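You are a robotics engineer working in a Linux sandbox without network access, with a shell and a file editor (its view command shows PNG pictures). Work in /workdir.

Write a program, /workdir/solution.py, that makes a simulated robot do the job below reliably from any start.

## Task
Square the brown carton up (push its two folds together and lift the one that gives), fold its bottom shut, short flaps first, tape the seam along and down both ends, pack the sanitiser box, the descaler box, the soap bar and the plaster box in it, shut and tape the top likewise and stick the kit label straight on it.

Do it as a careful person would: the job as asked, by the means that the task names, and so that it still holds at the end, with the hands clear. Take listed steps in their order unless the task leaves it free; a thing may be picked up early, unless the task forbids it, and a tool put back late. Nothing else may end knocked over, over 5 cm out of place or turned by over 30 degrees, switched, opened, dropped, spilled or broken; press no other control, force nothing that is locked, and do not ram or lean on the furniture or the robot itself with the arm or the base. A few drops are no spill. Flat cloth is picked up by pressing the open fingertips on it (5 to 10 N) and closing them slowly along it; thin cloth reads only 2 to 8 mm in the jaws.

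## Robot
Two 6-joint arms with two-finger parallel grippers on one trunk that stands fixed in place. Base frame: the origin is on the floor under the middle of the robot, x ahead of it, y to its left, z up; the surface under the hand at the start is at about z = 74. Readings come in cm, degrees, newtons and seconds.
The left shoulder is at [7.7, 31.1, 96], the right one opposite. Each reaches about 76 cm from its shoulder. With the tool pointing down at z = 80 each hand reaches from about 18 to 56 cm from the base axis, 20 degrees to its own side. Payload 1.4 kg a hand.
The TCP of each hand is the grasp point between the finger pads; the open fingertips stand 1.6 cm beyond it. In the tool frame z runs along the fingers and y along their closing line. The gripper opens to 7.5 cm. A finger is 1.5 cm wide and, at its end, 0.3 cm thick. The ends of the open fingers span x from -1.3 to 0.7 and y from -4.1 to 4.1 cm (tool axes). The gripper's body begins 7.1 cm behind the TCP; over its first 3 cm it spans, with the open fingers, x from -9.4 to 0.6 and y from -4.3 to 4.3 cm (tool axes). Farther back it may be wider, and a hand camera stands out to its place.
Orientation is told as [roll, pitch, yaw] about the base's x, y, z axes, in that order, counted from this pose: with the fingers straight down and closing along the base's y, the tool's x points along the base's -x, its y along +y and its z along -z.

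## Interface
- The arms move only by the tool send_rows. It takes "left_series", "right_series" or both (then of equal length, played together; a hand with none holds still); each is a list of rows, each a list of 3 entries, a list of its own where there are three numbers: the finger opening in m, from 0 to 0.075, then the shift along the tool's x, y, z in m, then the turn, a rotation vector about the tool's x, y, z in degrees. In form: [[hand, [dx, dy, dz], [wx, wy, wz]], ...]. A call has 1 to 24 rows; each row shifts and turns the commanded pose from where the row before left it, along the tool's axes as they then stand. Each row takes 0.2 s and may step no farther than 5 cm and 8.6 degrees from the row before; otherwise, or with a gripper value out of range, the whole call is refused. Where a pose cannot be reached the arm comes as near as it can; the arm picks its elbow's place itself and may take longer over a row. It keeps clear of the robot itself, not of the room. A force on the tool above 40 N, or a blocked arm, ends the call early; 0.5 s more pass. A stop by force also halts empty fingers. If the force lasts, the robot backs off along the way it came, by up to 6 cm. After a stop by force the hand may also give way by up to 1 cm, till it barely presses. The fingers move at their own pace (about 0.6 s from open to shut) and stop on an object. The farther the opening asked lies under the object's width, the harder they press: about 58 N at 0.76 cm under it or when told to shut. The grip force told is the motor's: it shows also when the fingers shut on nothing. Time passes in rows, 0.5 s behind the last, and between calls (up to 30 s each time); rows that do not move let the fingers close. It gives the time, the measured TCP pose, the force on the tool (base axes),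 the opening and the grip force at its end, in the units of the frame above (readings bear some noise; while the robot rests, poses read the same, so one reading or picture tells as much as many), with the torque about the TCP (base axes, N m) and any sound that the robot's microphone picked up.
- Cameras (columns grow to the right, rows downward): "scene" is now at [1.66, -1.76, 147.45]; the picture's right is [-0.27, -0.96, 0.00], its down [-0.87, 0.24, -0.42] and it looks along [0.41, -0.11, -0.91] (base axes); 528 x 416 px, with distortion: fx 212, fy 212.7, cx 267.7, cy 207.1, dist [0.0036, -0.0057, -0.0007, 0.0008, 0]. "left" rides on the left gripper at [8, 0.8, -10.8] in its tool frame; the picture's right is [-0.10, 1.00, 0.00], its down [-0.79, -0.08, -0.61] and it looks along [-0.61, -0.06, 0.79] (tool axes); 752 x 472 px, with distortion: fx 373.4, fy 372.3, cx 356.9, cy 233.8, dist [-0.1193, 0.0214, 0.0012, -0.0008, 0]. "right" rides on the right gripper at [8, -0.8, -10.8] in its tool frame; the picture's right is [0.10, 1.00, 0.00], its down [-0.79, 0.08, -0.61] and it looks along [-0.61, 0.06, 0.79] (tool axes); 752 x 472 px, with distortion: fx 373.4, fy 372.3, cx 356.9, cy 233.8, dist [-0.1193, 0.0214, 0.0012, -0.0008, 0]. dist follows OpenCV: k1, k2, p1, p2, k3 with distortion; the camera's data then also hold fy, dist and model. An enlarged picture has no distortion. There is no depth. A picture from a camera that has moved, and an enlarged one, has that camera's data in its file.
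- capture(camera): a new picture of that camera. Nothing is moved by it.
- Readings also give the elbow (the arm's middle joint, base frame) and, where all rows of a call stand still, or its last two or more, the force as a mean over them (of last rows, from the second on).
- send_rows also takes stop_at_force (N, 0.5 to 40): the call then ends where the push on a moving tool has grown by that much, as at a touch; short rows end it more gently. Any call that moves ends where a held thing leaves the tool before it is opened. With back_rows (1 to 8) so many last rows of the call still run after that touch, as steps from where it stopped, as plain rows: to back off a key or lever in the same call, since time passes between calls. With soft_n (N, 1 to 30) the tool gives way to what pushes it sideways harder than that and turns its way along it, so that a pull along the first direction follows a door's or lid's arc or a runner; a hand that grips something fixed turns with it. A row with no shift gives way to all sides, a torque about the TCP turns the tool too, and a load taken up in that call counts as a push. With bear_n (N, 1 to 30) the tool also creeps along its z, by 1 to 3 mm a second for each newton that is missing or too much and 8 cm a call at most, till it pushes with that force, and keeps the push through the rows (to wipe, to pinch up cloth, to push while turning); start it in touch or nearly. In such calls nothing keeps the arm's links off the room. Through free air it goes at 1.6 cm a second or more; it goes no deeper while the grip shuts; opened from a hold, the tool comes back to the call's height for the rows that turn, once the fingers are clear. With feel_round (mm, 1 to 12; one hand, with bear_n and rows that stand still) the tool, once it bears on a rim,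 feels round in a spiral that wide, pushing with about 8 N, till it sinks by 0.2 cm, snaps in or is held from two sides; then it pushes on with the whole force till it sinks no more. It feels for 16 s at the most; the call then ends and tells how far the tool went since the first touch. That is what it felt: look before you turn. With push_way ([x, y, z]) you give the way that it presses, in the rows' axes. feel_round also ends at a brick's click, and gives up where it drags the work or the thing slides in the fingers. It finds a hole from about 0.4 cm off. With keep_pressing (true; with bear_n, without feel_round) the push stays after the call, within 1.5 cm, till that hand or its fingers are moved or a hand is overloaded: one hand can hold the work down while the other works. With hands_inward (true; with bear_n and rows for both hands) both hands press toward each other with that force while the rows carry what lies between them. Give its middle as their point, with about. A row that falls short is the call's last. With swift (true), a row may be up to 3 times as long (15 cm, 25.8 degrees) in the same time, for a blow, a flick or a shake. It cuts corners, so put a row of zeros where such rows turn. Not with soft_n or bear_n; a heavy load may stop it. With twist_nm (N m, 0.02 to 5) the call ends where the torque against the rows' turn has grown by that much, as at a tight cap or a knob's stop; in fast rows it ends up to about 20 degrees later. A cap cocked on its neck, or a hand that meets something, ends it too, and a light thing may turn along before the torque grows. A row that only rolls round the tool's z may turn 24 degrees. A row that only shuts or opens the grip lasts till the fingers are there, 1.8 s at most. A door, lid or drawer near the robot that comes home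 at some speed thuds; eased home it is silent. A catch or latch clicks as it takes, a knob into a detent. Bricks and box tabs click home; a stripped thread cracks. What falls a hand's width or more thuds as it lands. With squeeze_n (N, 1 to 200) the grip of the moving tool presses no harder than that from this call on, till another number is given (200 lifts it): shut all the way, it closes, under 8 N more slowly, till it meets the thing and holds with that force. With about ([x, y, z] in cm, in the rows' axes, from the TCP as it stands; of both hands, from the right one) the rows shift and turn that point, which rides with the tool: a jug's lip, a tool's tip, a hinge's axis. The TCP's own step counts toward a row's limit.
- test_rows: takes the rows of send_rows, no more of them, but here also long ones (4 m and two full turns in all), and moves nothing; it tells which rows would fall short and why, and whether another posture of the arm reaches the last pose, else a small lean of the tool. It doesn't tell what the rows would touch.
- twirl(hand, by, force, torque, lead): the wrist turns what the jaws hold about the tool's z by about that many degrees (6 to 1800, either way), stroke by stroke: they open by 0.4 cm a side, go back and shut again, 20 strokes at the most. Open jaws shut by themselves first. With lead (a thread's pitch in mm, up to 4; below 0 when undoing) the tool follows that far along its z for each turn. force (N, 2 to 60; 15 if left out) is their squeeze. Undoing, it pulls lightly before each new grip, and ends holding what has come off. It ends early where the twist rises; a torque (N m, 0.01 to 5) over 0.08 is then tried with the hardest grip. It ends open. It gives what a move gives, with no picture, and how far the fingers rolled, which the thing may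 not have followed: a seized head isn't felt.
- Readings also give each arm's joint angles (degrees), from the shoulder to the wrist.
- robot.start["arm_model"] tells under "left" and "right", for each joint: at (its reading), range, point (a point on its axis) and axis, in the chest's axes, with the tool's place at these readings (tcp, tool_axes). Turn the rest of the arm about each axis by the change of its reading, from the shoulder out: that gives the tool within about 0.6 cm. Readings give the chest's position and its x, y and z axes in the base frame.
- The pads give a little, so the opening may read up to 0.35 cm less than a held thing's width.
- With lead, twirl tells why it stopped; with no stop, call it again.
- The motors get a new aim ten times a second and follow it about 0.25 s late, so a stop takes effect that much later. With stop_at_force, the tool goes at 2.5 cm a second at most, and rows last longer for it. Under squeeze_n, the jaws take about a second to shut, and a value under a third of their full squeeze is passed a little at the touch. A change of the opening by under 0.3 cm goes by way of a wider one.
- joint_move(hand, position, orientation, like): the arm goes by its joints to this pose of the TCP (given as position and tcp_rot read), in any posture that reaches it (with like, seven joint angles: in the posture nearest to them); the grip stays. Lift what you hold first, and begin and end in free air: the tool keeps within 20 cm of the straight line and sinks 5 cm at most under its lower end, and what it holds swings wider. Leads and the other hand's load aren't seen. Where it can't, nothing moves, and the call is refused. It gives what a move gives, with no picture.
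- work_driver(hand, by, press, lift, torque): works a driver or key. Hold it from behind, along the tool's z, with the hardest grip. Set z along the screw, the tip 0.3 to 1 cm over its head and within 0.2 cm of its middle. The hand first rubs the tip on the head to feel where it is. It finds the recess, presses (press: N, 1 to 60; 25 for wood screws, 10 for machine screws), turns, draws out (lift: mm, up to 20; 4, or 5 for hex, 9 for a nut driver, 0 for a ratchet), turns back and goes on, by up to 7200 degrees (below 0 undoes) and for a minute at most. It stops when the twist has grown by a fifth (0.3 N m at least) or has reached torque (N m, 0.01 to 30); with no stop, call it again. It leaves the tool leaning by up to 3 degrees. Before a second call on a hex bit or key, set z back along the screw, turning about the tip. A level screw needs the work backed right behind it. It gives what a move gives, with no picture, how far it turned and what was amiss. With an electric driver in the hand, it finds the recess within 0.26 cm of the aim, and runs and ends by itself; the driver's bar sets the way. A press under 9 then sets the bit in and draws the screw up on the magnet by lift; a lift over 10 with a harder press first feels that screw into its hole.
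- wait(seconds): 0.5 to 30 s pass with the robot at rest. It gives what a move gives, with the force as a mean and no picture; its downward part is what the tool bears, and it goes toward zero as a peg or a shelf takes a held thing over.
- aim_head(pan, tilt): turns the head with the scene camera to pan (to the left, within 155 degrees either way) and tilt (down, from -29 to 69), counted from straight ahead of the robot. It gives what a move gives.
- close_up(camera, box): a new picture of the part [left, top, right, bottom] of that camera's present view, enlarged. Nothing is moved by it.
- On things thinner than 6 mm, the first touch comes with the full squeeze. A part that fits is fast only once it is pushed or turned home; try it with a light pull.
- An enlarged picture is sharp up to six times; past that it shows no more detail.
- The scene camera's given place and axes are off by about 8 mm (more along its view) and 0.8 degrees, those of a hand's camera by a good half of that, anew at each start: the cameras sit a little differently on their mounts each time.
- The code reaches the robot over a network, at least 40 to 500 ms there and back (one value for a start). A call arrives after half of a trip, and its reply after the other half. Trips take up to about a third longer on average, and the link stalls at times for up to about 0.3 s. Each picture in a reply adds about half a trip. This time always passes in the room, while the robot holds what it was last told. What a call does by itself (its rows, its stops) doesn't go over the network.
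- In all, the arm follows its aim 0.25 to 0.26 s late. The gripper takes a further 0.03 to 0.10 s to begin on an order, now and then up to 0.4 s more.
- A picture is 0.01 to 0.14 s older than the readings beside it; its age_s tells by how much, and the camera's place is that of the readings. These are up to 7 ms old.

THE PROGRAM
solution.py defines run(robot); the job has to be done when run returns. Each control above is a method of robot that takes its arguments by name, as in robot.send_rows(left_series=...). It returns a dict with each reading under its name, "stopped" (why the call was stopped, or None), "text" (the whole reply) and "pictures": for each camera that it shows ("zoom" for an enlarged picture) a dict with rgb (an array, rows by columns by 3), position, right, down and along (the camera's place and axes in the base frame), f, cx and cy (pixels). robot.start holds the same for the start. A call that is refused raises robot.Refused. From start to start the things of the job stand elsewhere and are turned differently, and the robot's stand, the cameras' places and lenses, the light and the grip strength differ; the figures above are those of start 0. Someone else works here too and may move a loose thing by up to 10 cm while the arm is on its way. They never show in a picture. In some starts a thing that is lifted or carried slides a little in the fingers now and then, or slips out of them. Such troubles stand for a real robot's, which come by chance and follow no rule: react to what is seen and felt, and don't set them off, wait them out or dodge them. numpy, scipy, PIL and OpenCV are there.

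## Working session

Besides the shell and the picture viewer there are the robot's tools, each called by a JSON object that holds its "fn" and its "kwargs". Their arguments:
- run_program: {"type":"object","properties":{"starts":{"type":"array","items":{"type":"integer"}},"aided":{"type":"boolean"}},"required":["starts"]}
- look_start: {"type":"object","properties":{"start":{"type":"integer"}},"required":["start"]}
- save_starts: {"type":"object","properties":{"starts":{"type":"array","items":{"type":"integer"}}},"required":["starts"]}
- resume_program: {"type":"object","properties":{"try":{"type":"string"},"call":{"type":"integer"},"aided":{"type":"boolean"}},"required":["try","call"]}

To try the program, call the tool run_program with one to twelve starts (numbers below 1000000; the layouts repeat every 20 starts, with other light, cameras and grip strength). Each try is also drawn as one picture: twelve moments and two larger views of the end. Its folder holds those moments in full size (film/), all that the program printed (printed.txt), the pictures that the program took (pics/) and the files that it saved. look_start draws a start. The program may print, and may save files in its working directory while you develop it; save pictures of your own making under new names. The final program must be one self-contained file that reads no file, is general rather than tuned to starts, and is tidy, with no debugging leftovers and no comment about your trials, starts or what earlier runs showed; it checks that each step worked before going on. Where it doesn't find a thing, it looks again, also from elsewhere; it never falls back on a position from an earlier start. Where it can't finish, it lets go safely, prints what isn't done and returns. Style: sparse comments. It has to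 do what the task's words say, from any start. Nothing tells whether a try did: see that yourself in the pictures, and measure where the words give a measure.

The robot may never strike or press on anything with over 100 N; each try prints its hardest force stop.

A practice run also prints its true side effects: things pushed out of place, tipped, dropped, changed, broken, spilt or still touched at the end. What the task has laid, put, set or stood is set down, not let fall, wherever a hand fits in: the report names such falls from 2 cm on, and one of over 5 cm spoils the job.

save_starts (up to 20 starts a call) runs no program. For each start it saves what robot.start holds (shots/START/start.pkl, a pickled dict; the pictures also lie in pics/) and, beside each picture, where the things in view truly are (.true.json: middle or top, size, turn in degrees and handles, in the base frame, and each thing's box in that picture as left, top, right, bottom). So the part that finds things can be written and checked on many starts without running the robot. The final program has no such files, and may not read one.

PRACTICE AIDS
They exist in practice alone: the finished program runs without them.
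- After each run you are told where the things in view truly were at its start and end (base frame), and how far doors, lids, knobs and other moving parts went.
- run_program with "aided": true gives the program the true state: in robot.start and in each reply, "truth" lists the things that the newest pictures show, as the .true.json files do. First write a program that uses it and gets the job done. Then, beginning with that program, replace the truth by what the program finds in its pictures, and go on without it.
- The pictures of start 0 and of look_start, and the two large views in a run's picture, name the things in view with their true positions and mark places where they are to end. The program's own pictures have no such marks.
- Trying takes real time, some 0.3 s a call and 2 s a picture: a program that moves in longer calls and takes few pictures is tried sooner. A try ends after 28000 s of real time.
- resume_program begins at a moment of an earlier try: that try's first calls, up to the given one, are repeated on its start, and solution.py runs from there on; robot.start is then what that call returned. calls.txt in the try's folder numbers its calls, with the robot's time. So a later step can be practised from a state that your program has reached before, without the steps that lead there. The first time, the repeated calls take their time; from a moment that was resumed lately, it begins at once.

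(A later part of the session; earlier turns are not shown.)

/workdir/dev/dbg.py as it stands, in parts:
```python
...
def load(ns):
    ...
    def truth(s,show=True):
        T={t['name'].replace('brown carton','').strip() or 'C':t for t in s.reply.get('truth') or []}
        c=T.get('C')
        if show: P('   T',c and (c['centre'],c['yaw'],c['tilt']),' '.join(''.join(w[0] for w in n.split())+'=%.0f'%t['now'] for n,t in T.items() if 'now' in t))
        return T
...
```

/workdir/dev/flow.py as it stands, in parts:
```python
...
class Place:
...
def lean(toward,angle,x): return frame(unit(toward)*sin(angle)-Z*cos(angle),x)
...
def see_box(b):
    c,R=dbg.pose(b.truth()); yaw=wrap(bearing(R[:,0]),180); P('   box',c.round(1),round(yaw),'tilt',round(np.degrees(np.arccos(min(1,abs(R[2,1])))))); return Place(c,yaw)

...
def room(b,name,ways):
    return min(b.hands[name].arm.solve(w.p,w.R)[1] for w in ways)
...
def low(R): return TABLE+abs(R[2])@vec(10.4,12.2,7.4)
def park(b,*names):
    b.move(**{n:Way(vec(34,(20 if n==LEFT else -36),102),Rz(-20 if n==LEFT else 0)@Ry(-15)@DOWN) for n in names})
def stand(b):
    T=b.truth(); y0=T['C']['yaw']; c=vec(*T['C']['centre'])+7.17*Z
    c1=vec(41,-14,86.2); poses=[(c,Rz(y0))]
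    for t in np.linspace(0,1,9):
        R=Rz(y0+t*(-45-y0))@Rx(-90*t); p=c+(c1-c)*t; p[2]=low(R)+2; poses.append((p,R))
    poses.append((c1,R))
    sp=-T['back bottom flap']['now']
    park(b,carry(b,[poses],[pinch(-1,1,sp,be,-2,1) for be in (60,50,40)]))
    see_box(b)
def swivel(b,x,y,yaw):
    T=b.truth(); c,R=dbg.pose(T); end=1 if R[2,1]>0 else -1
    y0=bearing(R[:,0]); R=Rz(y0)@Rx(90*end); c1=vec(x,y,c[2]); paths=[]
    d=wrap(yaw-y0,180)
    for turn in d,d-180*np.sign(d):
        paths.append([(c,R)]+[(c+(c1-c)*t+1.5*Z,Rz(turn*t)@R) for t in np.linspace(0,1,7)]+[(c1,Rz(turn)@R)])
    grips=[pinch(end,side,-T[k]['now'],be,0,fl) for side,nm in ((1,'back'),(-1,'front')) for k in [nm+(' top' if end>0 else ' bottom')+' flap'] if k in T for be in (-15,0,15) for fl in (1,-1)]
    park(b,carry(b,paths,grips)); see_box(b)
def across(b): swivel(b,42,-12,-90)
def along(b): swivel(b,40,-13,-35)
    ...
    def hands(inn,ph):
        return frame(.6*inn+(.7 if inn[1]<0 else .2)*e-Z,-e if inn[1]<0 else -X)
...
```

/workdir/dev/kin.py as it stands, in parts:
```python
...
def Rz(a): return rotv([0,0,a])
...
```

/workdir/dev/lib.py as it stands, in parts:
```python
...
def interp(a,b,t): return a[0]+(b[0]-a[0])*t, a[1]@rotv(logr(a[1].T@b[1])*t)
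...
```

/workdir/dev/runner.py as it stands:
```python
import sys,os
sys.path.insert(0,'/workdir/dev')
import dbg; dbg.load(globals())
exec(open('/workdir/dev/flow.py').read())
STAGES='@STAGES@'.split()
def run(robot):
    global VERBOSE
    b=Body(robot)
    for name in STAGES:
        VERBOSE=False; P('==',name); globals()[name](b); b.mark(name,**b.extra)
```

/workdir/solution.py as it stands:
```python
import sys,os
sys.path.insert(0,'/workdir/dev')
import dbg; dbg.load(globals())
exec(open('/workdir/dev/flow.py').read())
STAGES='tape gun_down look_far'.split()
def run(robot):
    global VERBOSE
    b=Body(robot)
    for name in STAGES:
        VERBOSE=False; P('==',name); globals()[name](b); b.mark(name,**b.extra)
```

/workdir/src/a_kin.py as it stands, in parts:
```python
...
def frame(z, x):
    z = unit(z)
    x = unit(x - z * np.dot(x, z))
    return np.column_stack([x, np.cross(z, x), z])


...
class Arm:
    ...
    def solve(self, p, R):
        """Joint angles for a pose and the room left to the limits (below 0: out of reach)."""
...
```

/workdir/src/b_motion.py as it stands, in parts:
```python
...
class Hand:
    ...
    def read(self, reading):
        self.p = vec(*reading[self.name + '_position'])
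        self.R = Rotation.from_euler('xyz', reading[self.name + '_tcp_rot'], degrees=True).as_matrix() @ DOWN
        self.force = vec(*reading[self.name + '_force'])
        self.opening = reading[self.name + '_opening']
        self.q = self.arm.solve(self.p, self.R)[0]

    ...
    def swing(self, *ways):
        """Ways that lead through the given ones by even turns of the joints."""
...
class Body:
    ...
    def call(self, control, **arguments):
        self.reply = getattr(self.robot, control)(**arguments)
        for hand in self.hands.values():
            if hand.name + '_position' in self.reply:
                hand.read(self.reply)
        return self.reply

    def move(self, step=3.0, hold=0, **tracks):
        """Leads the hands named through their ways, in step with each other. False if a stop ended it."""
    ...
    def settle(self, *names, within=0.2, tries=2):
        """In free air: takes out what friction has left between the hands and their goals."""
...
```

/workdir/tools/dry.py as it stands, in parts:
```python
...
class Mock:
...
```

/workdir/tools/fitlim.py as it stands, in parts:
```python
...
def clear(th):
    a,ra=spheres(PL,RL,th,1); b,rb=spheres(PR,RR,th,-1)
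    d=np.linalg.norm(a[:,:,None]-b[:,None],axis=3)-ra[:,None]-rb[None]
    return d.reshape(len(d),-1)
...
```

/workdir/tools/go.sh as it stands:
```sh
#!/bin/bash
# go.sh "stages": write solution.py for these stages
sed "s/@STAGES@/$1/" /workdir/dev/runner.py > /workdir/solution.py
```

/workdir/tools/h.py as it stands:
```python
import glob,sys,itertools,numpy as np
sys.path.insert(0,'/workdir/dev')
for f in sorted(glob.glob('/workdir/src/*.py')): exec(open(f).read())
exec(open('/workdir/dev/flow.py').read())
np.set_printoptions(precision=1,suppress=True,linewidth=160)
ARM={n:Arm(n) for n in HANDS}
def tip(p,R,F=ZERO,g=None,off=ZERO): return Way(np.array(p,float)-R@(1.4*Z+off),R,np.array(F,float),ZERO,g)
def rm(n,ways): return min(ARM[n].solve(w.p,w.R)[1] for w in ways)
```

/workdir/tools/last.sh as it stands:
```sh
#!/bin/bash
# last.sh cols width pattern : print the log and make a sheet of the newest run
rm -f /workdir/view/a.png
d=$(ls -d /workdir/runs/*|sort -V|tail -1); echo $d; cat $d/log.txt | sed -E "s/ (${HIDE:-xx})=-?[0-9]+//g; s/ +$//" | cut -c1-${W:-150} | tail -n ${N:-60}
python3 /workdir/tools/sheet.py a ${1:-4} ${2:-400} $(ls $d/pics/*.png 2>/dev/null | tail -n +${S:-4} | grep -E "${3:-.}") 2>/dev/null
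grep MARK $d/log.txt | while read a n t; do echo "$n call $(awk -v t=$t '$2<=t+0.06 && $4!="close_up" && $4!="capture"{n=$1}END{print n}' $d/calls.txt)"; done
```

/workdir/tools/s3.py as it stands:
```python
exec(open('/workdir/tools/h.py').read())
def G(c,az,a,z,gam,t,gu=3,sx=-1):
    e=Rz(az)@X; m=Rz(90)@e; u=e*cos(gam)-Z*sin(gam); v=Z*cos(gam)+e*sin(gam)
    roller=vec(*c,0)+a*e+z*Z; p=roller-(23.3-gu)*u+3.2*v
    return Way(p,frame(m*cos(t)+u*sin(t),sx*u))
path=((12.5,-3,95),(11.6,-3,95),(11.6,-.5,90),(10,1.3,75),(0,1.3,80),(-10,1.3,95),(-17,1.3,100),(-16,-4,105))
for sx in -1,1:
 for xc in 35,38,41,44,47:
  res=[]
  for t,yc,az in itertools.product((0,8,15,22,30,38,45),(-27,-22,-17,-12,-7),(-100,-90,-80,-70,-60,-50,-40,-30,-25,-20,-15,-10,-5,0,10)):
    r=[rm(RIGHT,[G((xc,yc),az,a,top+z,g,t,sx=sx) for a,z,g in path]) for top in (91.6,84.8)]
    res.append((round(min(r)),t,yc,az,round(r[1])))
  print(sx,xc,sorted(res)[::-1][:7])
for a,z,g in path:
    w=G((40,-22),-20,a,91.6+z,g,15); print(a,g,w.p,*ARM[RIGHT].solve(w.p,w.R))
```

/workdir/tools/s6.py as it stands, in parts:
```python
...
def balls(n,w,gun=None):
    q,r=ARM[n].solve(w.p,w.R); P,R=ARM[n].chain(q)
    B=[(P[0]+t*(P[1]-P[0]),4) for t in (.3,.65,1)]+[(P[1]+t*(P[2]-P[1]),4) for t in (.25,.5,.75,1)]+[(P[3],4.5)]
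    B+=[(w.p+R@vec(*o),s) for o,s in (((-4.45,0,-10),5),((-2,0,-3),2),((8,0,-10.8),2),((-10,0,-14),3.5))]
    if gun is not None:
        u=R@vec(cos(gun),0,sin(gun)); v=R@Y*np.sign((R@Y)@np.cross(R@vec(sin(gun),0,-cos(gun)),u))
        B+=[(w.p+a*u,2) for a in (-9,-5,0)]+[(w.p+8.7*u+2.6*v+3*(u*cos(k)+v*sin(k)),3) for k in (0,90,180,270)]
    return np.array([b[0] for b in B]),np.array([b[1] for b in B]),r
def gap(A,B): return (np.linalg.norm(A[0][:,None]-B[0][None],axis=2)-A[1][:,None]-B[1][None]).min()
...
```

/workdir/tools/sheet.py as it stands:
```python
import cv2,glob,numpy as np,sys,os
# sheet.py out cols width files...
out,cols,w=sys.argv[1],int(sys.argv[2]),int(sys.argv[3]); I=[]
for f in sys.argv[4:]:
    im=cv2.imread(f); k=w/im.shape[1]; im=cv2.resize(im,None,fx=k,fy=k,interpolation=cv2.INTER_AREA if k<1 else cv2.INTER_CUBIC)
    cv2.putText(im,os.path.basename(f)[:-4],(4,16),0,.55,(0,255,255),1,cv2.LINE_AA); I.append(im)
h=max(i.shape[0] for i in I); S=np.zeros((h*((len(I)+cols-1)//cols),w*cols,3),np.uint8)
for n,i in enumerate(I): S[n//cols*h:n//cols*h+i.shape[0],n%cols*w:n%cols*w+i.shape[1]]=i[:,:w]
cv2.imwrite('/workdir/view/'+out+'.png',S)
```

View /workdir/view/a.png

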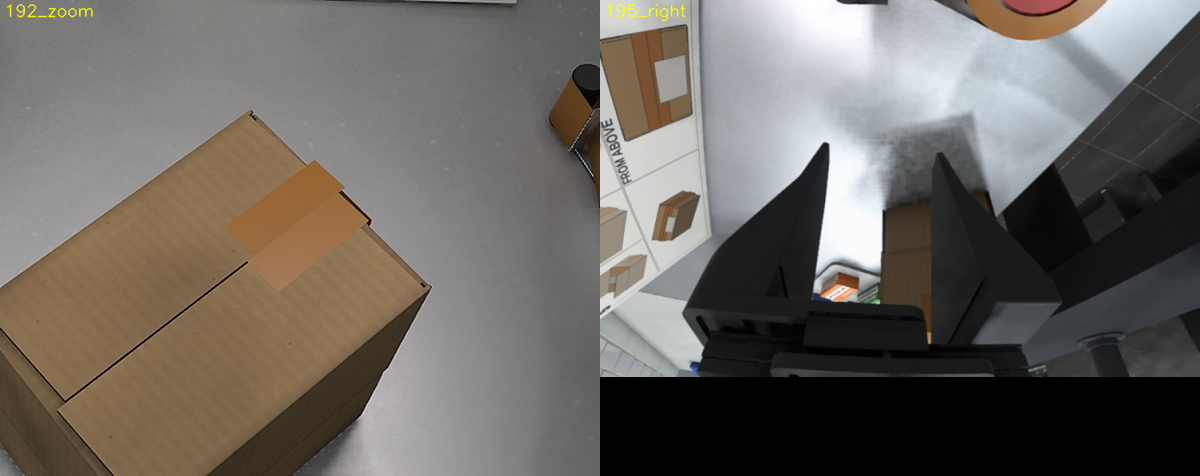

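```bash
cd /workdir
cat > tools/s7.py <<'E'
src=open('/workdir/tools/s6.py').read().split('def score')[0]; exec(src)
from multiprocessing import Pool
g0,g1=70,44
path=((12.3,-4,g0),(11.6,-1,g0),(10,1.3,g0),(0,1.3,58),(-10,1.3,g1),(-11.6,-1,g1),(-11.6,-4,g1))
def score(xc,yc,az,t,tops=(91.4,84.6)):
    s=99; why=''
    e=Rz(az)@X; m=Rz(90)@e
    for top in tops:
        Rs=[balls(RIGHT,G((xc,yc),az,a,top+z,g,t,4.5,1),t) for a,z,g in path]
        c=[(min(r[2] for r in Rs)/3,'r'),(min((np.hypot(*r[0][:,:2].T)-r[1]).min() for r in Rs)-4,'m')]
        if min(c)[0]>1:
            best=(-99,'')
            for a,li,al,x in itertools.product((-3,2),(.6,1),(0,.4,.9),(0,1,2)):
                z=-li*m+al*e-Z
                L=balls(LEFT,tip(vec(xc,yc,top)+a*e+5.5*m,frame(z,(-e,Z,-Z)[x])))
                if L[2]/3>best[0]: best=max(best,(min(L[2]/3,2+min(gap(L,r) for r in Rs[2:])),'h%d'%x))
            c.append(best)
        s,why=min((s,why),min(c))
        if s<1: break
    return s,why
def row(a):
    yc,xc=a
    return ' '.join(['%d %d'%a]+['%d:%d%s/%d'%(az,*r) for az in range(-70,-9,10) for r in [max((*score(xc,yc,az,t),t) for t in (0,10,20,30,40))] if r[0]>1])
if __name__=='__main__': print(*Pool(2).map(row,[(yc,xc) for yc in (-4,-12,-20,-28) for xc in (36,40,44,48,52)]),sep='\n')
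E
time python3 tools/s7.py
```

```text
-4 36
-4 40 -50:1m/0 -20:1r/0 -10:2m/20
-4 44 -50:3h1/30 -40:4r/0 -30:3r/0 -20:3m/10 -10:3r/20
-4 48 -50:2h1/30 -40:5h0/30 -30:6h0/10 -20:6m/20 -10:4r/20
-4 52 -50:1h1/40 -40:2h2/20 -30:6h0/10 -20:6r/10 -10:4r/10
-12 36 -60:1m/40 -20:2r/20 -10:3r/30
-12 40 -60:3h1/30 -50:2m/0 -40:1m/0 -30:1m/10 -20:1r/20 -10:3m/40
-12 44 -60:2h1/10 -50:3h2/30 -40:4m/10 -30:3m/20 -20:4m/30 -10:4r/40
-12 48 -50:2h0/20 -40:5h0/40 -30:6h0/30 -20:5r/30 -10:2r/30
-12 52 -40:3h2/40 -30:5h0/20 -20:3r/20 -10:2r/20
-20 36 -70:2h1/40 -60:2m/40 -30:2m/30 -20:4m/40 -10:4r/40
-20 40 -60:1h2/40 -50:3m/10 -40:2m/20 -30:3m/30 -20:5r/40 -10:3r/40
-20 44 -50:3h2/40 -40:5h0/40 -30:5m/40 -20:4r/40 -10:3r/40
-20 48 -40:3h2/40 -30:5h0/40 -20:3r/40 -10:2r/30
-20 52 -30:2h2/40 -20:2r/30
-28 36 -50:3r/20 -40:5m/30 -30:5r/30
-28 40 -40:4h2/40 -30:5r/40 -20:2r/40
-28 44 -30:3h2/40 -20:1r/40
-28 48 -20:2r/30
-28 52
real	0m13.913s
user	0m25.556s
sys	0m0.205s
```

```bash
cd /workdir
cat tools/plan.py; python3 tools/plan.py; ls -la view/
```

```text
import json,glob,pickle,numpy as np,cv2,sys
sys.path.insert(0,'tools')
def top(c,img,S=3.0):
    xs,ys=np.meshgrid(np.arange(90,10,-1/S),np.arange(50,-80,-1/S),indexing='ij')
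    d=np.stack([xs,ys,xs*0+74],-1)-c['position']; z=d@c['along']
    u=c['cx']+c['f']*(d@c['right'])/z; v=c['cy']+c['f']*(d@c['down'])/z
    return cv2.remap(img,u.astype('f4'),v.astype('f4'),cv2.INTER_CUBIC)
I=[];S=3.0
for s in range(20):
    st=pickle.load(open(f'shots/{s}/start.pkl','rb')); c=st['pictures']['scene']
    c={k:np.array(v) for k,v in c.items()}
    im=top(c,c['rgb'][...,::-1].copy(),S)
    T={}
    for f in glob.glob(f'shots/{s}/pics/*.true.json'):
        for t in json.load(open(f))['things']: T[t['name']]=t
    px=lambda p:(int((50-p[1])*S),int((90-p[0])*S))
    def rect(c,yaw,a0,a1,b0,b1,col):
        e=np.array([np.cos(np.radians(yaw)),np.sin(np.radians(yaw))]); n=np.array([-e[1],e[0]])
        cv2.polylines(im,[np.array([px(c[:2]+e*a+n*b) for a,b in((a0,b0),(a1,b0),(a1,b1),(a0,b1))])],True,col,1)
    out=[s]
    for n,col in(('brown carton',(0,255,255)),('stores board',(0,255,0)),('kit label',(255,0,255)),('red tape gun',(0,0,255))):
        if n not in T: out.append(None); continue
        t=T[n]; p=np.array(t.get('centre',t.get('top')))
        if n=='brown carton': rect(p,t['yaw'],-10,24,-12.2,12.2,col); cv2.circle(im,px(p),2,col,-1)
        else: rect(p,t['yaw'],-t['size'][0]/2,t['size'][0]/2,-t['size'][1]/2,t['size'][1]/2,col)
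        out.append((p[0],p[1],t['yaw']))
    print(*[tuple(float(x) for x in o) if isinstance(o,tuple) else o for o in out])
    for y in(30,-30): cv2.circle(im,px((6,y)),int(52*S),(255,128,0),1)
    cv2.drawMarker(im,px((40,0)),(255,255,255),0,8); cv2.drawMarker(im,px((40,-20)),(255,255,255),0,8)
    cv2.putText(im,str(s),(4,18),0,.7,(0,255,255),2); I.append(im)
cv2.imwrite('view/a.png',np.vstack([np.hstack(I[i:i+4]) for i in range(0,20,4)]))
0 (42.5, -13.9, -89.0) (40.0, 11.5, -93.0) (56.8, 11.8, -113.0) None
1 (33.8, -28.3, -73.0) (26.9, -4.2, -177.0) (43.7, -1.6, -97.0) None
2 (46.9, -7.4, -81.0) (41.7, 21.3, 77.0) (57.5, 16.2, -77.0) None
3 (54.0, -16.2, -108.0) (47.5, 12.7, 96.0) (63.2, 10.0, -90.0) None
4 (51.8, -18.5, -78.0) (44.4, 10.2, -86.0) (60.7, 14.7, -104.0) None
5 (31.7, -20.2, -91.0) (31.7, 18.1, -87.0) (50.1, 8.5, -104.0) None
6 (40.2, -8.7, -70.0) (33.3, 17.8, -91.0) (54.9, 15.2, -120.0) None
7 None None (48.2, 5.0, -90.0) None
8 (42.1, -5.4, -86.0) (35.0, 20.7, 76.0) (51.8, 15.1, -97.0) None
9 (53.8, -18.7, -66.0) (45.3, 8.8, -90.0) (61.4, 13.7, -101.0) None
10 (40.0, -10.5, -67.0) (37.7, 26.2, -89.0) (53.1, 12.1, -69.0) None
11 (37.9, -6.0, -119.0) (32.4, 35.4, 95.0) (49.7, 19.1, -107.0) None
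12 (48.1, -23.1, -109.0) (45.4, 2.3, -90.0) (58.9, 4.6, -85.0) None
13 (43.5, -18.3, -96.0) (38.3, 6.9, 94.0) (57.6, 8.3, -109.0) None
14 (32.9, -14.1, -75.0) (29.3, 18.2, -103.0) (49.9, 9.4, -56.0) None
15 (36.4, -11.2, 14.0) (33.6, 24.3, -92.0) (56.6, 21.0, -119.0) None
16 (36.1, -17.6, -95.0) None (48.3, 1.5, -95.0) None
17 (34.5, -16.4, -71.0) None (56.4, -0.6, -98.0) None
18 (42.7, -13.6, -125.0) (31.2, 25.2, 118.0) (48.4, 12.0, -86.0) None
19 (31.4, -13.4, 8.0) None (47.7, 10.9, -99.0) None
total 9188
drwxr-xr-x  2 agent agent    4096 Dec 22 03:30 .
drwxr-xr-x 10 agent agent    4096 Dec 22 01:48 ..
-rw-r--r--  1 agent agent 2835024 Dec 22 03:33 a.png
-rw-r--r--  1 agent agent  429665 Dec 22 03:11 b.png
-rw-r--r--  1 agent agent 1835682 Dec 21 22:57 m0.png
-rw-r--r--  1 agent agent 1836048 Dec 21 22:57 m1.png
-rw-r--r--  1 agent agent 1808272 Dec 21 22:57 m2.png
-rw-r--r--  1 agent agent  642864 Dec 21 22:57 m3.png
```

View /workdir/view/a.png

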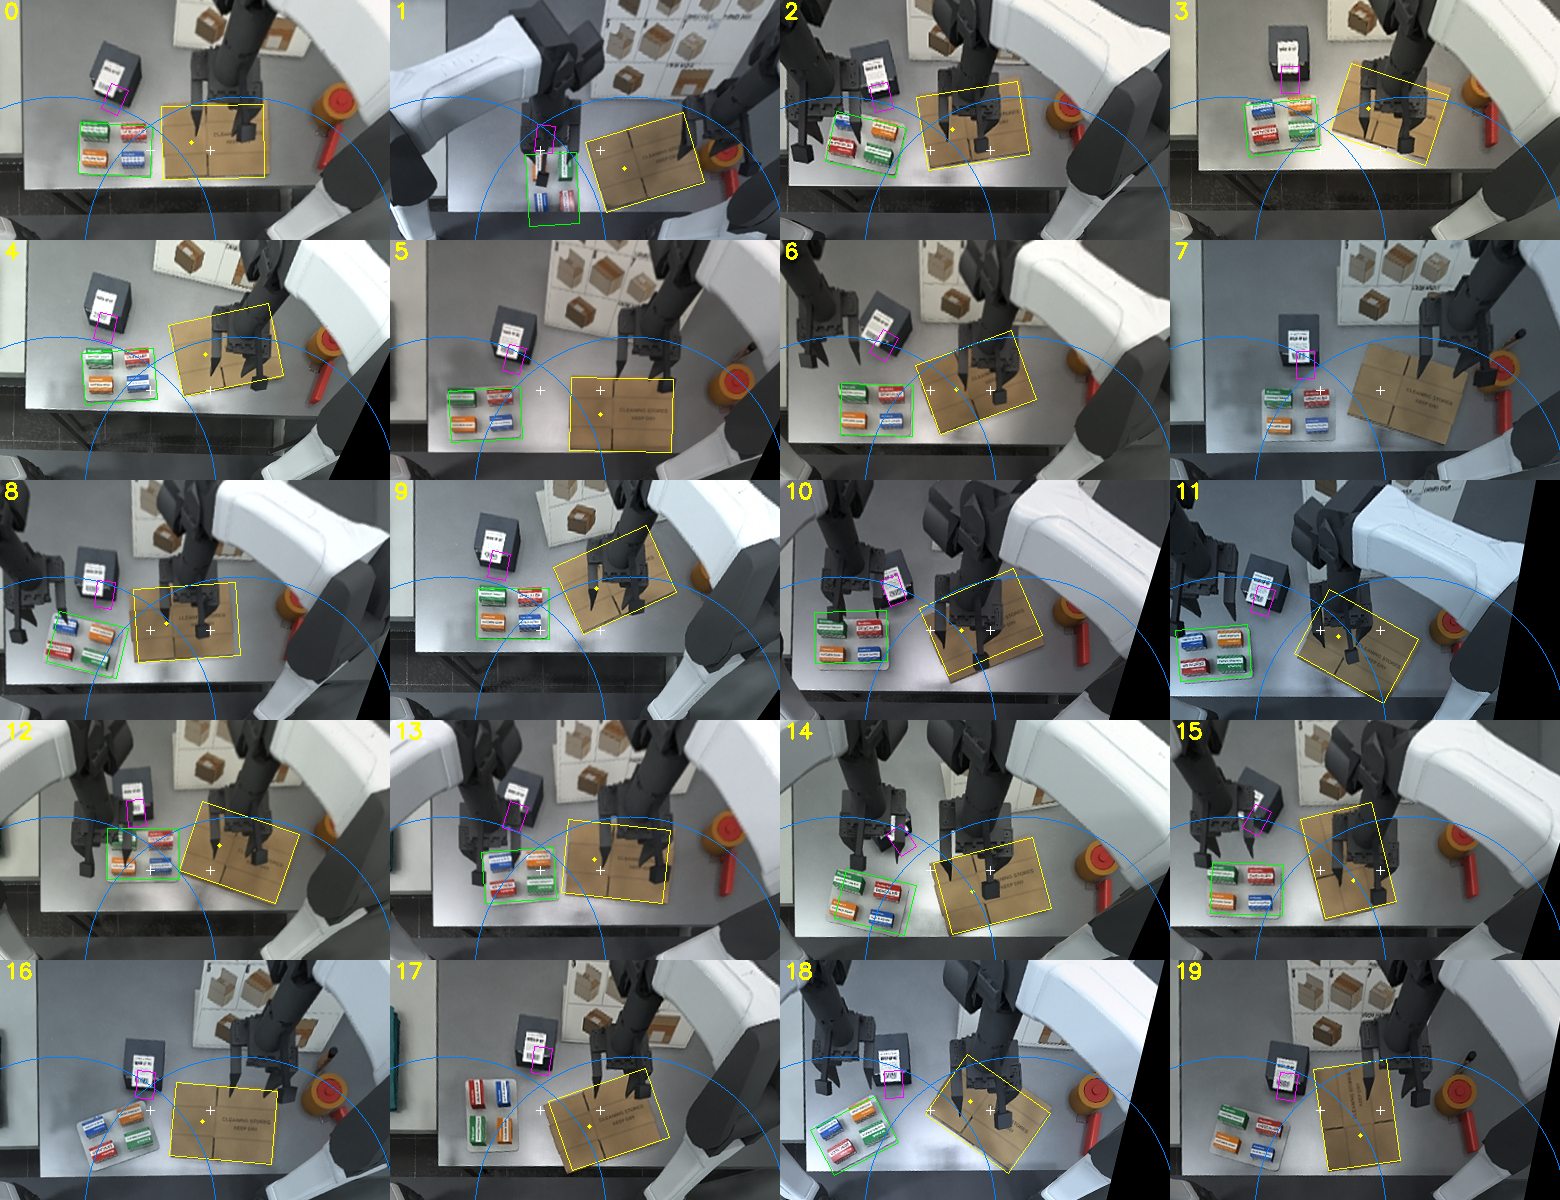

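```bash
cd /workdir; cat > tools/s8.py <<'E'
exec(open('/workdir/tools/h.py').read())
from multiprocessing import Pool
LAM=np.arange(-40,50,8)
def W(c,R,side,dl,lam):
    "side +1: left hand on +m wall. camera is on the side -d when lam>0"
    m=R[:,1]; d=R@vec(sin(dl),0,-cos(dl))
    return tip(c+7.35*side*m,frame(-side*m*cos(lam)+d*sin(lam),-d*cos(lam)-side*m*sin(lam)))
def dp(n,c,az,sg,dl):
    side=1 if n==LEFT else -1; best=None
    for ph in range(0,181,15):
        R=Rz(az)@Ry(sg*ph); S=[ARM[n].solve(*W(c,R,side,dl,l)[:2]) for l in LAM]
        q=np.array([s[0] for s in S]); r=np.array([s[1] for s in S])
        if best is None: best=r; path=[[l] for l in LAM]
        else:
            ok=(abs(q[:,None]-ql[None]).max(2)<30)&(abs(LAM[:,None]-LAM[None])<=16)
            v=np.where(ok,best[None],-99); k=v.argmax(1); best=np.minimum(r,v.max(1)); path=[path[j]+[l] for j,l in zip(k,LAM)]
        ql=q
        if best.max()<-3: return -9,[]
    return best.max(),path[best.argmax()]
def job(a):
    c=vec(*a[:3]); az=a[3]; out=[]
    for sg in 1,-1:
        o=[max((round(dp(n,c,az,sg,dl)[0]),dl) for dl in range(0,360,30)) for n in HANDS]
        out.append((min(x[0] for x in o),sg,o))
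    return a,max(out)
if __name__=='__main__':
    R=Pool(2).map(job,list(itertools.product((30,36,42),(0,-8,-16),(92,99),(10,0,-10,-20))))
    for a,r in sorted(R,key=lambda t:-t[1][0])[:24]: print(a,r)
E
time python3 tools/s8.py
```

```text
(30, 0, 99, 0) (7, 1, [(7, 240), (7, 240)])
(36, 0, 99, 0) (6, 1, [(6, 270), (6, 270)])
(42, 0, 92, 0) (5, 1, [(5, 240), (5, 240)])
(42, 0, 99, 0) (5, 1, [(5, 270), (5, 270)])
(36, 0, 92, 0) (3, 1, [(3, 180), (3, 180)])
(42, -8, 92, -10) (2, 1, [(5, 270), (2, 210)])
(42, -8, 99, -10) (2, 1, [(5, 270), (2, 270)])
(36, -8, 99, -10) (1, 1, [(8, 270), (1, 270)])
(30, -8, 99, -10) (-1, 1, [(11, 270), (-1, 240)])
(36, -8, 99, -20) (-2, 1, [(-2, 300), (5, 240)])
(42, -16, 92, -20) (-2, 1, [(4, 270), (-2, 210)])
(42, -16, 99, -20) (-2, 1, [(4, 300), (-2, 300)])
(30, -16, 92, -20) (-3, 1, [(11, 240), (-3, 60)])
(30, 0, 92, 10) (-9, 1, [(-9, 330), (-9, 330)])
(30, 0, 92, 0) (-9, 1, [(-9, 330), (-9, 330)])
(30, 0, 92, -10) (-9, 1, [(-9, 330), (-9, 330)])
(30, 0, 92, -20) (-9, 1, [(-9, 330), (-9, 330)])
(30, 0, 99, 10) (-9, 1, [(7, 240), (-9, 330)])
(30, 0, 99, -10) (-9, 1, [(-9, 330), (7, 240)])
(30, 0, 99, -20) (-9, 1, [(-9, 330), (0, 240)])
(30, -8, 92, 10) (-9, 1, [(-9, 330), (-9, 330)])
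(30, -8, 92, 0) (-9, 1, [(-9, 330), (-9, 330)])
(30, -8, 92, -10) (-9, 1, [(3, 240), (-9, 330)])
(30, -8, 92, -20) (-9, 1, [(1, 240), (-9, 330)])
real	0m54.556s
user	1m45.757s
sys	0m0.201s
```

```bash
cd /workdir; cat > tools/s9.py <<'E'
exec(open('/workdir/tools/s8.py').read().split('def job')[0])
def pivot(n,c,az):
    side=1 if n==LEFT else -1; R=Rz(az); m=R[:,1]; best=-99
    for dl in range(-90,91,30):
        d=R@vec(sin(dl),0,-cos(dl)); z=-side*m*cos(45)+d*sin(45)
        for x in np.cross(m,d),-np.cross(m,d),-d:
            best=max(best,min(ARM[n].solve(*tip(vec(*c[:2],h)+7.35*side*m,frame(z,x))[:2])[1] for h in (82,c[2])))
    return round(best)
def job(a):
    c=vec(*a[:3]); az=a[3]; out=[]
    for n,o in HANDS,HANDS[::-1]:
        pv=pivot(o,c,az)
        if pv<8: continue
        for sg,dl in itertools.product((1,-1),(0,180,90,270)):
            s,p=dp(n,c,az,sg,dl); out.append((round(s),pv,n[0],sg,dl,[int(x) for x in p[::3]]))
    return a,sorted(out)[::-1][:2]
if __name__=='__main__':
    R=Pool(2).map(job,list(itertools.product((36,42,48),(-14,-22),(92,),(15,0,-15,-30,-45))))
    for a,r in R:
        if r and r[0][0]>3: print(a,*r)
E
time python3 tools/s9.py
```

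```text
(36, -14, 92, -15) (7, 41, 'l', 1, 270, [0, -8, 0, 0, 0]) (7, 41, 'l', -1, 90, [8, 0, 0, -8, 0])
(36, -22, 92, 15) (11, 21, 'l', 1, 270, [-40, -40, -40, -32, -32]) (11, 21, 'l', -1, 90, [-24, -32, -40, -40, -40])
(36, -22, 92, 0) (9, 36, 'l', 1, 270, [8, -32, -40, -16, -24]) (9, 36, 'l', -1, 90, [-8, -16, -40, -32, 8])
(36, -22, 92, -15) (15, 30, 'l', 1, 270, [0, -24, 0, 0, 0]) (15, 30, 'l', -1, 90, [8, 0, 0, -24, 0])
(42, -14, 92, 0) (9, 40, 'l', 1, 270, [8, -32, -32, -8, -8]) (9, 40, 'l', -1, 90, [0, 0, -8, -32, 8])
(42, -14, 92, -15) (7, 40, 'l', 1, 270, [-8, 0, 0, 0, 8]) (7, 40, 'l', 1, 180, [0, 0, 8, 16, 32])
(42, -22, 92, 15) (15, 19, 'l', 1, 270, [-40, -40, -40, -24, -24]) (15, 19, 'l', -1, 90, [-16, -24, -40, -40, -40])
(42, -22, 92, 0) (17, 36, 'l', 1, 270, [8, -32, -40, -8, -8]) (17, 36, 'l', -1, 90, [0, 0, -32, -32, 8])
(42, -22, 92, -15) (15, 40, 'l', 1, 270, [-8, -8, 0, 8, 8]) (15, 40, 'l', -1, 90, [16, 8, 0, -8, -16])
(48, -14, 92, 15) (10, 31, 'l', 1, 270, [8, -32, -40, -16, -24]) (10, 31, 'l', -1, 90, [-8, -16, -40, -32, 8])
(48, -14, 92, 0) (15, 40, 'l', 1, 270, [0, -40, 0, 0, 0]) (15, 40, 'l', -1, 90, [8, 0, 0, -40, 0])
(48, -14, 92, -15) (4, 48, 'l', 1, 270, [-16, 0, 0, 0, 8]) (4, 48, 'l', 1, 180, [0, 0, 8, 8, 16])
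(48, -22, 92, 15) (19, 20, 'l', 1, 270, [-40, -40, -32, -24, -16]) (19, 20, 'l', -1, 90, [-8, -16, -32, -40, -40])
(48, -22, 92, 0) (23, 37, 'l', 1, 270, [8, -32, -24, -8, 0]) (23, 37, 'l', -1, 90, [8, 0, -16, -32, 8])
(48, -22, 92, -15) (7, 42, 'l', 1, 270, [-16, -8, 0, 0, 8]) (7, 42, 'l', -1, 90, [24, 0, 0, -8, -40])
real	0m7.364s
user	0m12.789s
sys	0m0.211s
```

```bash
cd /workdir
python3 - <<'E'
s=open('dev/flow.py').read()
a=s.index('def across'); b=s.index('TILT=15')
s=s[:a]+'''SPOT=(43,-17,-25)
def along(b): swivel(b,*SPOT)

def fold(b,n,at,inn,half,rim,Rn,Ro,angles,forces,r=5.,wait=4,side=0):
    o=LEFT if n==RIGHT else RIGHT
    nrm=lambda ph: inn*cos(ph)-Z*sin(ph)
    base=at(0,0,rim)+side*np.cross(Z,inn)
    W=lambda ph,f=0,r=r,gap=.5: tip(base-half*inn+r*(inn*sin(ph)+Z*cos(ph))-gap*nrm(ph),Rn,f*nrm(ph),0)
    B=lambda f=0,gap=.6,z=-1.2: tip(base+(half+gap)*inn+z*Z,Ro,-f*inn,0)
    a=angles[0]
    b.move(**{n:b.hands[n].swing(W(a,r=10,gap=3.5)),o:b.hands[o].swing(B(gap=4,z=10))})
    b.move(**{n:W(a,gap=3),o:B(gap=3)},step=2); b.settle(LEFT,RIGHT)
    b.move(**{n:[W(ph,f) for ph,f in zip(angles,forces)],o:[B(max(0,f*cos(ph))) for ph,f in zip(angles,forces)]},step=.7)
    b.call('wait',seconds=wait); b.truth()
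    b.move(**{n:[W(angles[-1]-10),W(75,gap=1.5),W(40,gap=4)],o:B(gap=4)},step=1.5)
    b.move(**{n:W(0,r=9,gap=3),o:B(gap=4,z=9)})
def short_flaps(b,rim=16.9,deep=130):
    A,F=(-5,0,20,45,70,90,110,deep),(0,0,3.5,4,4.5,4.5,4.5,5)
    at=see_box(b); e,m=at.u,at.v
    fold(b,RIGHT,at,-e,10.17,rim,lean(e,24,-e),lean(Rz(-25)@e,55,-e),A,F,r=4.8)
    at=see_box(b); e,m=at.u,at.v
    fold(b,LEFT,at,e,10.17,rim,lean(e,35,-e),frame(.5*m+.35*e-Z,-m),A,F)
    see_box(b)
def long_flaps(b,rim=17.25):
    A,F=(-15,0,15,30,50,70,88),(0,1,6,7,7,7,9)
    for n in RIGHT,LEFT:
        at=see_box(b); e,m=at.u,at.v
        R={LEFT:frame(-.6*m+.7*e-Z,-e),RIGHT:frame(.6*m+.2*e-Z,-X)}
        fold(b,n,at,m if n==RIGHT else -m,7.17,rim,R[n],R[LEFT if n==RIGHT else RIGHT],A,F,r=5.3,wait=3)
    park(b,LEFT,RIGHT); see_box(b)
'''+s[b:]
open('dev/flow.py','w').write(s)
E
cat > tools/reach.py <<'E'
import sys,os,pickle
src=open('/workdir/tools/dry.py').read().split('a=sys.argv[1]')[0]; exec(src)
os.makedirs('/tmp/dry',exist_ok=True); os.chdir('/tmp/dry')
import dbg; ns={'os':os,'dbg':dbg}; dbg.load(ns); exec(open('/workdir/dev/flow.py').read(),ns); ns['VERBOSE']=False
st=pickle.load(open('/workdir/shots/2/start.pkl','rb')); st['truth']=[]
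Hand=ns['Hand']; cm=Hand.commands; low={}
def commands(s,ways):
    r=[s.arm.solve(w.p,w.R) for w in ways]; k=min(range(len(r)),key=lambda i:r[i][1] if i==len(r)-1 or ways[i].force.any() else r[i][1]+8)
    q,v=r[k]; j=np.minimum(q-s.arm.LOW,s.arm.HIGH-q); 
    low[s.name]=min(low.get(s.name,(99,'')),(round(v),'q%d'%(j.argmin()+1) if abs(j.min()-v)<.01 else 'far'))
    try: return cm(s,ways)
    except ns['Trouble']: return [(w,(w.p,w.R),s.lead) for w in ways]
Hand.commands=commands
AZ=[int(a) for a in os.environ.get('AZ','-15,-25,-35').split(',')]
for spot in eval(os.environ.get('SPOTS','(48,-14),(44,-12),(43,-17),(40,-22),(36,-22),(36,-28)')):
  for az in AZ:
    out=[]
    for name in sys.argv[1].split():
        os.environ['BOX']='%g,%g,86.2,%g,-1'%(*spot,az); ns['SPOT']=(*spot,az); b=ns['Body'](Mock(st)); ns['park'](b,'left','right'); low.clear()
        b.extra={'at':(spot,az)}
        eval(name if '(' in name else name+'(b)',ns,{'b':b}); out.append(' '.join('%s%d%s'%(k[0].upper(),*v) for k,v in sorted(low.items())).ljust(16))
    print(spot,az,'|'.join(out))
E
python3 tools/reach.py "short_flaps short_flaps(b,9.9) long_flaps long_flaps(b,10.3)"
```

```text
(48, -14) -15 L6far R-27far   |L16far R-14far  |L9far R17q4     |L18q4 R17q4     
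(48, -14) -25 L11far R-25far  |L22far R-11far  |L-4far R17q4    |L9far R17q4     
(48, -14) -35 L15far R-21far  |L22q4 R-8far    |L-19far R17q4   |L-7far R17q4    
(44, -12) -15 L19far R-16far  |L22q4 R-3far    |L18q4 R17q4     |L18q4 R17q4     
(44, -12) -25 L22q4 R-14far   |L22q4 R0far     |L11far R17q4    |L18q4 R17q4     
(44, -12) -35 L22q4 R-10far   |L22q4 R4far     |L-3far R17q4    |L9far R17q4     
(43, -17) -15 L5far R-9far    |L15far R6far    |L18q4 R17q4     |L18q4 R17q4     
(43, -17) -25 L12far R-6far   |L22far R9far    |L7far R17q4     |L18q4 R17q4     
(43, -17) -35 L17far R-5q4    |L22q4 R12far    |L-7far R17q4    |L5far R17q4     
(40, -22) -15 L-7far R4far    |L2far R19far    |L15far R13q4    |L18q4 R17q4     
(40, -22) -25 L1far R6far     |L10far R22far   |L6far R17q4     |L18q4 R17q4     
(40, -22) -35 L7far R9far     |L17far R25far   |L-7far R17q4    |L5far R17q4     
(36, -22) -15 L-5q4 R17far    |L7far R20q4     |L18q4 R12q4     |L18q4 R17q4     
(36, -22) -25 L6far R19far    |L16far R20q4    |L16far R17q4    |L18q4 R17q4     
(36, -22) -35 L12far R19q4    |L22q4 R19q4     |L4far R17q4     |L17far R17q4    
(36, -28) -15 L-24far R18far  |L-15far R21q4   |L6far R5q4      |L14far R17q4    
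(36, -28) -25 L-15far R20far  |L-6far R20q4    |L2far R11q4     |L10far R17q4    
(36, -28) -35 L-8far R21q4    |L1far R20q4     |L-10far R15q4   |L2far R17q4     
```

```bash
cd /workdir; python3 - <<'E'
s=open('dev/flow.py').read()
a=s.index('def fold('); b=s.index('TILT=15')
s=s[:a]+'''def easiest(b,n,options,make):
    return max(options,key=lambda o:min(14,room(b,n,make(o))))
def fold(b,n,at,inn,half,rim,Rn,Ro,angles,forces,r=5.,wait=4,side=0):
    o=LEFT if n==RIGHT else RIGHT
    nrm=lambda ph: inn*cos(ph)-Z*sin(ph)
    base=at(0,0,rim)+side*np.cross(Z,inn); a=angles[0]
    W=lambda ph,f=0,r=r,gap=.5,R=None: tip(base-half*inn+r*(inn*sin(ph)+Z*cos(ph))-gap*nrm(ph),(R or Rn)(ph),f*nrm(ph),0)
    B=lambda f=0,gap=.6,z=-1.2,R=None: tip(base+(half+gap)*inn+z*Z,Ro if R is None else R,-f*inn,0)
    Rn=easiest(b,n,Rn,lambda R:[W(a,r=9,gap=3,R=R)]+[W(ph,R=R) for ph in angles])
    Ro=easiest(b,o,Ro,lambda R:[B(gap=3,z=7,R=R),B(R=R)])
    b.move(**{n:b.hands[n].swing(W(a,r=9,gap=3)),o:b.hands[o].swing(B(gap=3,z=7))})
    b.move(**{n:W(a,gap=3),o:B(gap=3)},step=2); b.settle(LEFT,RIGHT)
    b.move(**{n:[W(ph,f) for ph,f in zip(angles,forces)],o:[B(max(0,f*cos(ph))) for ph,f in zip(angles,forces)]},step=.7)
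    b.call('wait',seconds=wait); b.truth()
    b.move(**{n:[W(angles[-1]-10),W(75,gap=1.5),W(45,gap=3.5),W(20,r=8,gap=3)],o:[B(gap=3)]*3+[B(gap=3,z=7)]},step=1.5)
def leaning(e,az,first,last=None):
    d=Rz(az)@e
    return lambda ph: lean(d,np.interp(ph,(10,70),(first,last or first)),-d)
def short_flaps(b,rim=16.9,deep=130):
    A,F=(-5,0,20,45,70,90,110,deep),(0,0,3.5,4,4.5,4.5,4.5,5)
    at=see_box(b); e,m=at.u,at.v
    fold(b,RIGHT,at,-e,10.17,rim,[leaning(e,az,l,25) for l,az in ((30,0),(38,8),(45,12),(52,15))],[leaning(e,-25,58)(0)],A,F,r=4.8)
    at=see_box(b); e,m=at.u,at.v
    fold(b,LEFT,at,e,10.17,rim,[leaning(e,az,l) for l,az in ((35,0),(35,-15),(40,-22))],[frame(.6*m+k*e-Z,-m) for k in (.2,.4,.6,.8)],A,F,side=-1)
    see_box(b)
def long_flaps(b,rim=17.25):
    A,F=(-15,0,15,30,50,70,88),(0,1,6,7,7,7,9)
    for n in RIGHT,LEFT:
        at=see_box(b); e,m=at.u,at.v
        R={LEFT:[frame(-k*m+j*e-Z,-e) for k,j in ((.6,.7),(.7,1),(.9,1.3))],RIGHT:[frame(.6*m+.25*e-Z,-X)]}
        fold(b,n,at,m if n==RIGHT else -m,7.17,rim,[lambda ph,R=R:R for R in R[n]],R[LEFT if n==RIGHT else RIGHT],A,F,r=5.3,wait=3,side=2 if n==RIGHT else -2)
    park(b,LEFT,RIGHT); see_box(b)
'''+s[b:]
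open('dev/flow.py','w').write(s)
E
SPOTS="(46,-17),(44,-14),(43,-17),(41,-21),(40,-25)" AZ="-20,-28" python3 tools/reach.py "short_flaps short_flaps(b,9.9) long_flaps long_flaps(b,10.3)"
```

```text
(46, -17) -20 L17far R21far   |L16far R19far   |L11far R17q4    |L18q4 R17q4     
(46, -17) -28 L19far R25far   |L16far R26far   |L18q4 R17q4     |L15far R17q4    
(44, -14) -20 L13far R15far   |L21q4 R21q4     |L18q4 R17q4     |L18q4 R17q4     
(44, -14) -28 L19far R16far   |L22q4 R15far    |L14far R17q4    |L18q4 R17q4     
(43, -17) -20 L21q4 R16far    |L16far R20far   |L18q4 R17q4     |L18q4 R17q4     
(43, -17) -28 L16far R22far   |L22far R21far   |L16far R17q4    |L18q4 R17q4     
(41, -21) -20 L12far R15far   |L23far R21q4    |L16far R17q4    |L18q4 R17q4     
(41, -21) -28 L17far R16far   |L17far R20q4    |L18q4 R17q4     |L18q4 R17q4     
(40, -25) -20 L1far R20far    |L10far R21q4    |L16far R17q4    |L18q4 R17q4     
(40, -25) -28 L6far R21far    |L15far R21q4    |L18far R17q4    |L14far R17q4    
```

```bash
cd /workdir; python3 - <<'E'
s=open('dev/flow.py').read()
s=s.replace("c1=vec(41,-14,86.2)","c1=vec(*SPOT[:2],86.2)").replace("R=Rz(y0+t*(-45-y0))","R=Rz(y0+t*(SPOT[2]-y0))").replace("for be in (60,50,40)]","for be in (60,50,40,30,20,0)]")
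open('dev/flow.py','w').write(s)
E
tools/go.sh "stand"; ls runs/046*/*.pkl; python3 tools/dry.py runs/046*/square.pkl; cat /tmp/dry/log.txt | grep carry
```

```text
runs/046_start2/crack.pkl
runs/046_start2/square.pkl
runs/046_start2/stand.pkl
runs/046_start2/states.pkl
dry ok
   carry left 1 0 21
```

```bash
cd /workdir; tools/go.sh "stand short_flaps long_flaps"; BOX=43,-17,86.2,-25,-1 python3 tools/dry.py runs/046*/square.pkl
```

```text
dry ok
```

{"fn": "resume_program", "kwargs": {"try": "063_start2", "call": 23, "aided": true}}

```text
start 2: the program ran to its end; ended at 173 s after 43 calls; force stops 0; side effects: none; picture: runs/065_start2/film.png
truly, at the start (base frame, cm): brown carton middle [46.9, -7.4, 74.2], turned -81.0 degrees; sanitiser box middle [36.3, 16.4, 76.6], turned 75.0 degrees; brown carton inside top [42.5, -8.2, 81.3], turned -81.0 degrees; descaler box middle [38.9, 28.1, 76.3], turned 80.0 degrees; soap bar middle [44.5, 14.5, 76.1], turned 75.0 degrees; plaster box middle [47.1, 26.3, 76.2], turned 80.0 degrees; kit label middle [57.5, 16.2, 81.5], turned -77.0 degrees; brown carton left bottom flap middle [38.2, -5.8, 74.8], turned to 0.0 degrees (shut 90.0, open 0.0); brown carton front bottom flap middle [38.4, -8.9, 74.2], turned to 0.0 degrees (shut 90.0, open 0.0); brown carton left wall middle [46.4, -4.5, 74.8], turned to 2.0 degrees (shut 90.0, open 0.0); brown carton back bottom flap middle [40.7, -22.7, 75.1], turned to 0.0 degrees (shut 90.0, open 0.0); brown carton back wall middle [49.2, -21.2, 75.1], turned to 178.0 degrees (shut 90.0, open 0.0); brown carton left top flap middle [54.5, -3.1, 74.8], turned to 0.0 degrees (shut 90.0, open 0.0); stores board middle [41.7, 21.3, 74.4], turned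 77.0 degrees; brown carton front top flap middle [55.4, -6.0, 74.2], turned to 0.0 degrees (shut 90.0, open 0.0); brown carton back top flap middle [57.7, -19.8, 75.1], turned to 0.0 degrees (shut 90.0, open 0.0)
truly, at the end (base frame, cm): brown carton middle [41.4, -26.1, 86.1], turned -19.0 degrees; sanitiser box middle [36.3, 16.4, 76.6], turned 75.0 degrees; brown carton inside top [43.8, -19.3, 90.6], turned -19.0 degrees; descaler box middle [38.9, 28.1, 76.3], turned 80.0 degrees; soap bar middle [44.5, 14.5, 76.1], turned 75.0 degrees; plaster box middle [47.1, 26.3, 76.2], turned 80.0 degrees; kit label middle [57.5, 16.2, 81.5], turned -77.0 degrees; brown carton front bottom flap middle [41.4, -26.0, 94.8], turned to 1.4 degrees (shut 90.0, open 0.0); brown carton left bottom flap middle [36.4, -17.1, 94.4], turned to -1.0 degrees (shut 90.0, open 0.0); brown carton left wall middle [36.4, -17.1, 86.1], turned to 69.1 degrees (shut 90.0, open 0.0); brown carton right bottom flap middle [54.6, -23.2, 94.1], turned to 21.4 degrees (shut 90.0, open 0.0); brown carton front top flap middle [41.4, -26.1, 77.5], turned to 0.7 degrees (shut 90.0, open 0.0); brown carton back bottom flap middle [50.9, -14.0, 94.6], turned to -17.7 degrees (shut 90.0, open 0.0); stores board middle [41.7, 21.3, 74.4], turned 77.0 degrees; brown carton right wall middle [55.6, -24.0, 86.1], turned to 69.1 degrees (shut 90.0, open 0.0); brown carton left top flap middle [36.4, -17.1, 77.9], turned to 0.1 degrees (shut 90.0, open 0.0)
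truly, parts that move: brown carton left bottom flap turns from 90 (shut) to 0 (open) degrees: 0 at the start, -1 to 7.4 on the way, -1 at the end; brown carton front bottom flap turns from 90 (shut) to 0 (open) degrees: 0 at the start, -4.1 to 1.4 on the way, 1.4 at the end; brown carton left wall turns from 90 (shut) to 0 (open) degrees: 2 at the start, 2 to 135 on the way, 69.1 at the end; brown carton back bottom flap turns from 90 (shut) to 0 (open) degrees: 0 at the start, -45.1 to 0.5 on the way, -17.7 at the end; brown carton back wall turns from 90 (shut) to 0 (open) degrees: 178 at the start, 45 to 178 on the way, 110.9 at the end; brown carton left top flap turns from 90 (shut) to 0 (open) degrees: 0 at the start, -0.3 to 0.1 on the way, 0.1 at the end; brown carton front top flap turns from 90 (shut) to 0 (open) degrees: 0 at the start, -0.3 to 1.6 on the way, 0.7 at the end; brown carton back top flap turns from 90 (shut) to 0 (open) degrees: 0 at the start, -1.1 to 0 on the way, -0.3 at the end
```

```bash
cd /workdir; HIDE="bw|.tf|rw" tools/last.sh
```

```text
/workdir/runs/065_start2
resumed /workdir/runs/046_start2/states.pkl
== stand
   T ([46.4, -6.8, 74.2], -80.0, 0) bbf=-22 lbf=0 fbf=-0 lw=90
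   carry left 1 0 21
   T ([46.4, -6.8, 74.2], -80.0, 0) bbf=-20 lbf=0 lw=89 fbf=0
   T ([46.3, -7.0, 74.4], -80.0, 1) bbf=-21 lbf=0 lw=88 fbf=0
   T ([39.7, -23.6, 87.7], -23.0, 89) bbf=-23 lbf=0 fbf=0 lw=87
   T ([39.7, -23.9, 86.4], -23.0, 90) bbf=-23 lbf=0 fbf=0 lw=86
   T ([39.8, -23.6, 86.1], -24.0, 90) fbf=0 lbf=0 lw=86 bbf=-23
   box [ 43.  -17.4  86.1] -26 tilt 0
MARK stand 89.8
== short_flaps
   T ([39.8, -23.6, 86.1], -24.0, 90) fbf=0 lbf=0 lw=86 bbf=-23
   box [ 43.  -17.4  86.1] -26 tilt 0
   T ([39.1, -23.6, 86.1], -23.0, 90) lw=84 lbf=0 bbf=-23 fbf=0
   T ([37.0, -23.5, 86.1], -23.0, 90) lbf=0 lw=84 fbf=0 bbf=-23
   box [ 40.3 -17.3  86.1] -27 tilt 0
   T ([34.6, -26.8, 86.1], 0.0, 90) lw=39 lbf=7 bbf=-29 fbf=-4
   T ([37.7, -28.7, 86.1], -1.0, 90) lbf=1 bbf=-23 fbf=-1 lw=63
   box [ 40.8 -23.2  86.1] -16 tilt 0
MARK short_flaps 133.7
== long_flaps
   T ([37.7, -28.7, 86.1], -1.0, 90) lbf=1 bbf=-23 fbf=-1 lw=63
   box [ 40.8 -23.2  86.1] -16 tilt 0
   T ([32.7, -21.8, 86.4], -32.0, 92) bbf=-38 fbf=0 lbf=2 lw=39
   T ([41.7, -26.0, 86.1], -15.0, 90) lbf=-1 fbf=0 bbf=-23 lw=70
   box [ 45.4 -20.7  86.1] -26 tilt 0
   T ([40.6, -25.9, 86.1], -8.0, 90) fbf=1 lw=42 lbf=-1 bbf=-17
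   T ([41.4, -26.1, 86.1], -19.0, 90) fbf=1 lbf=-1 lw=69 bbf=-18
   box [ 45.5 -21.2  86. ] -31 tilt 1
MARK long_flaps 173.2
stand call 35
short_flaps call 51
long_flaps call 66
```

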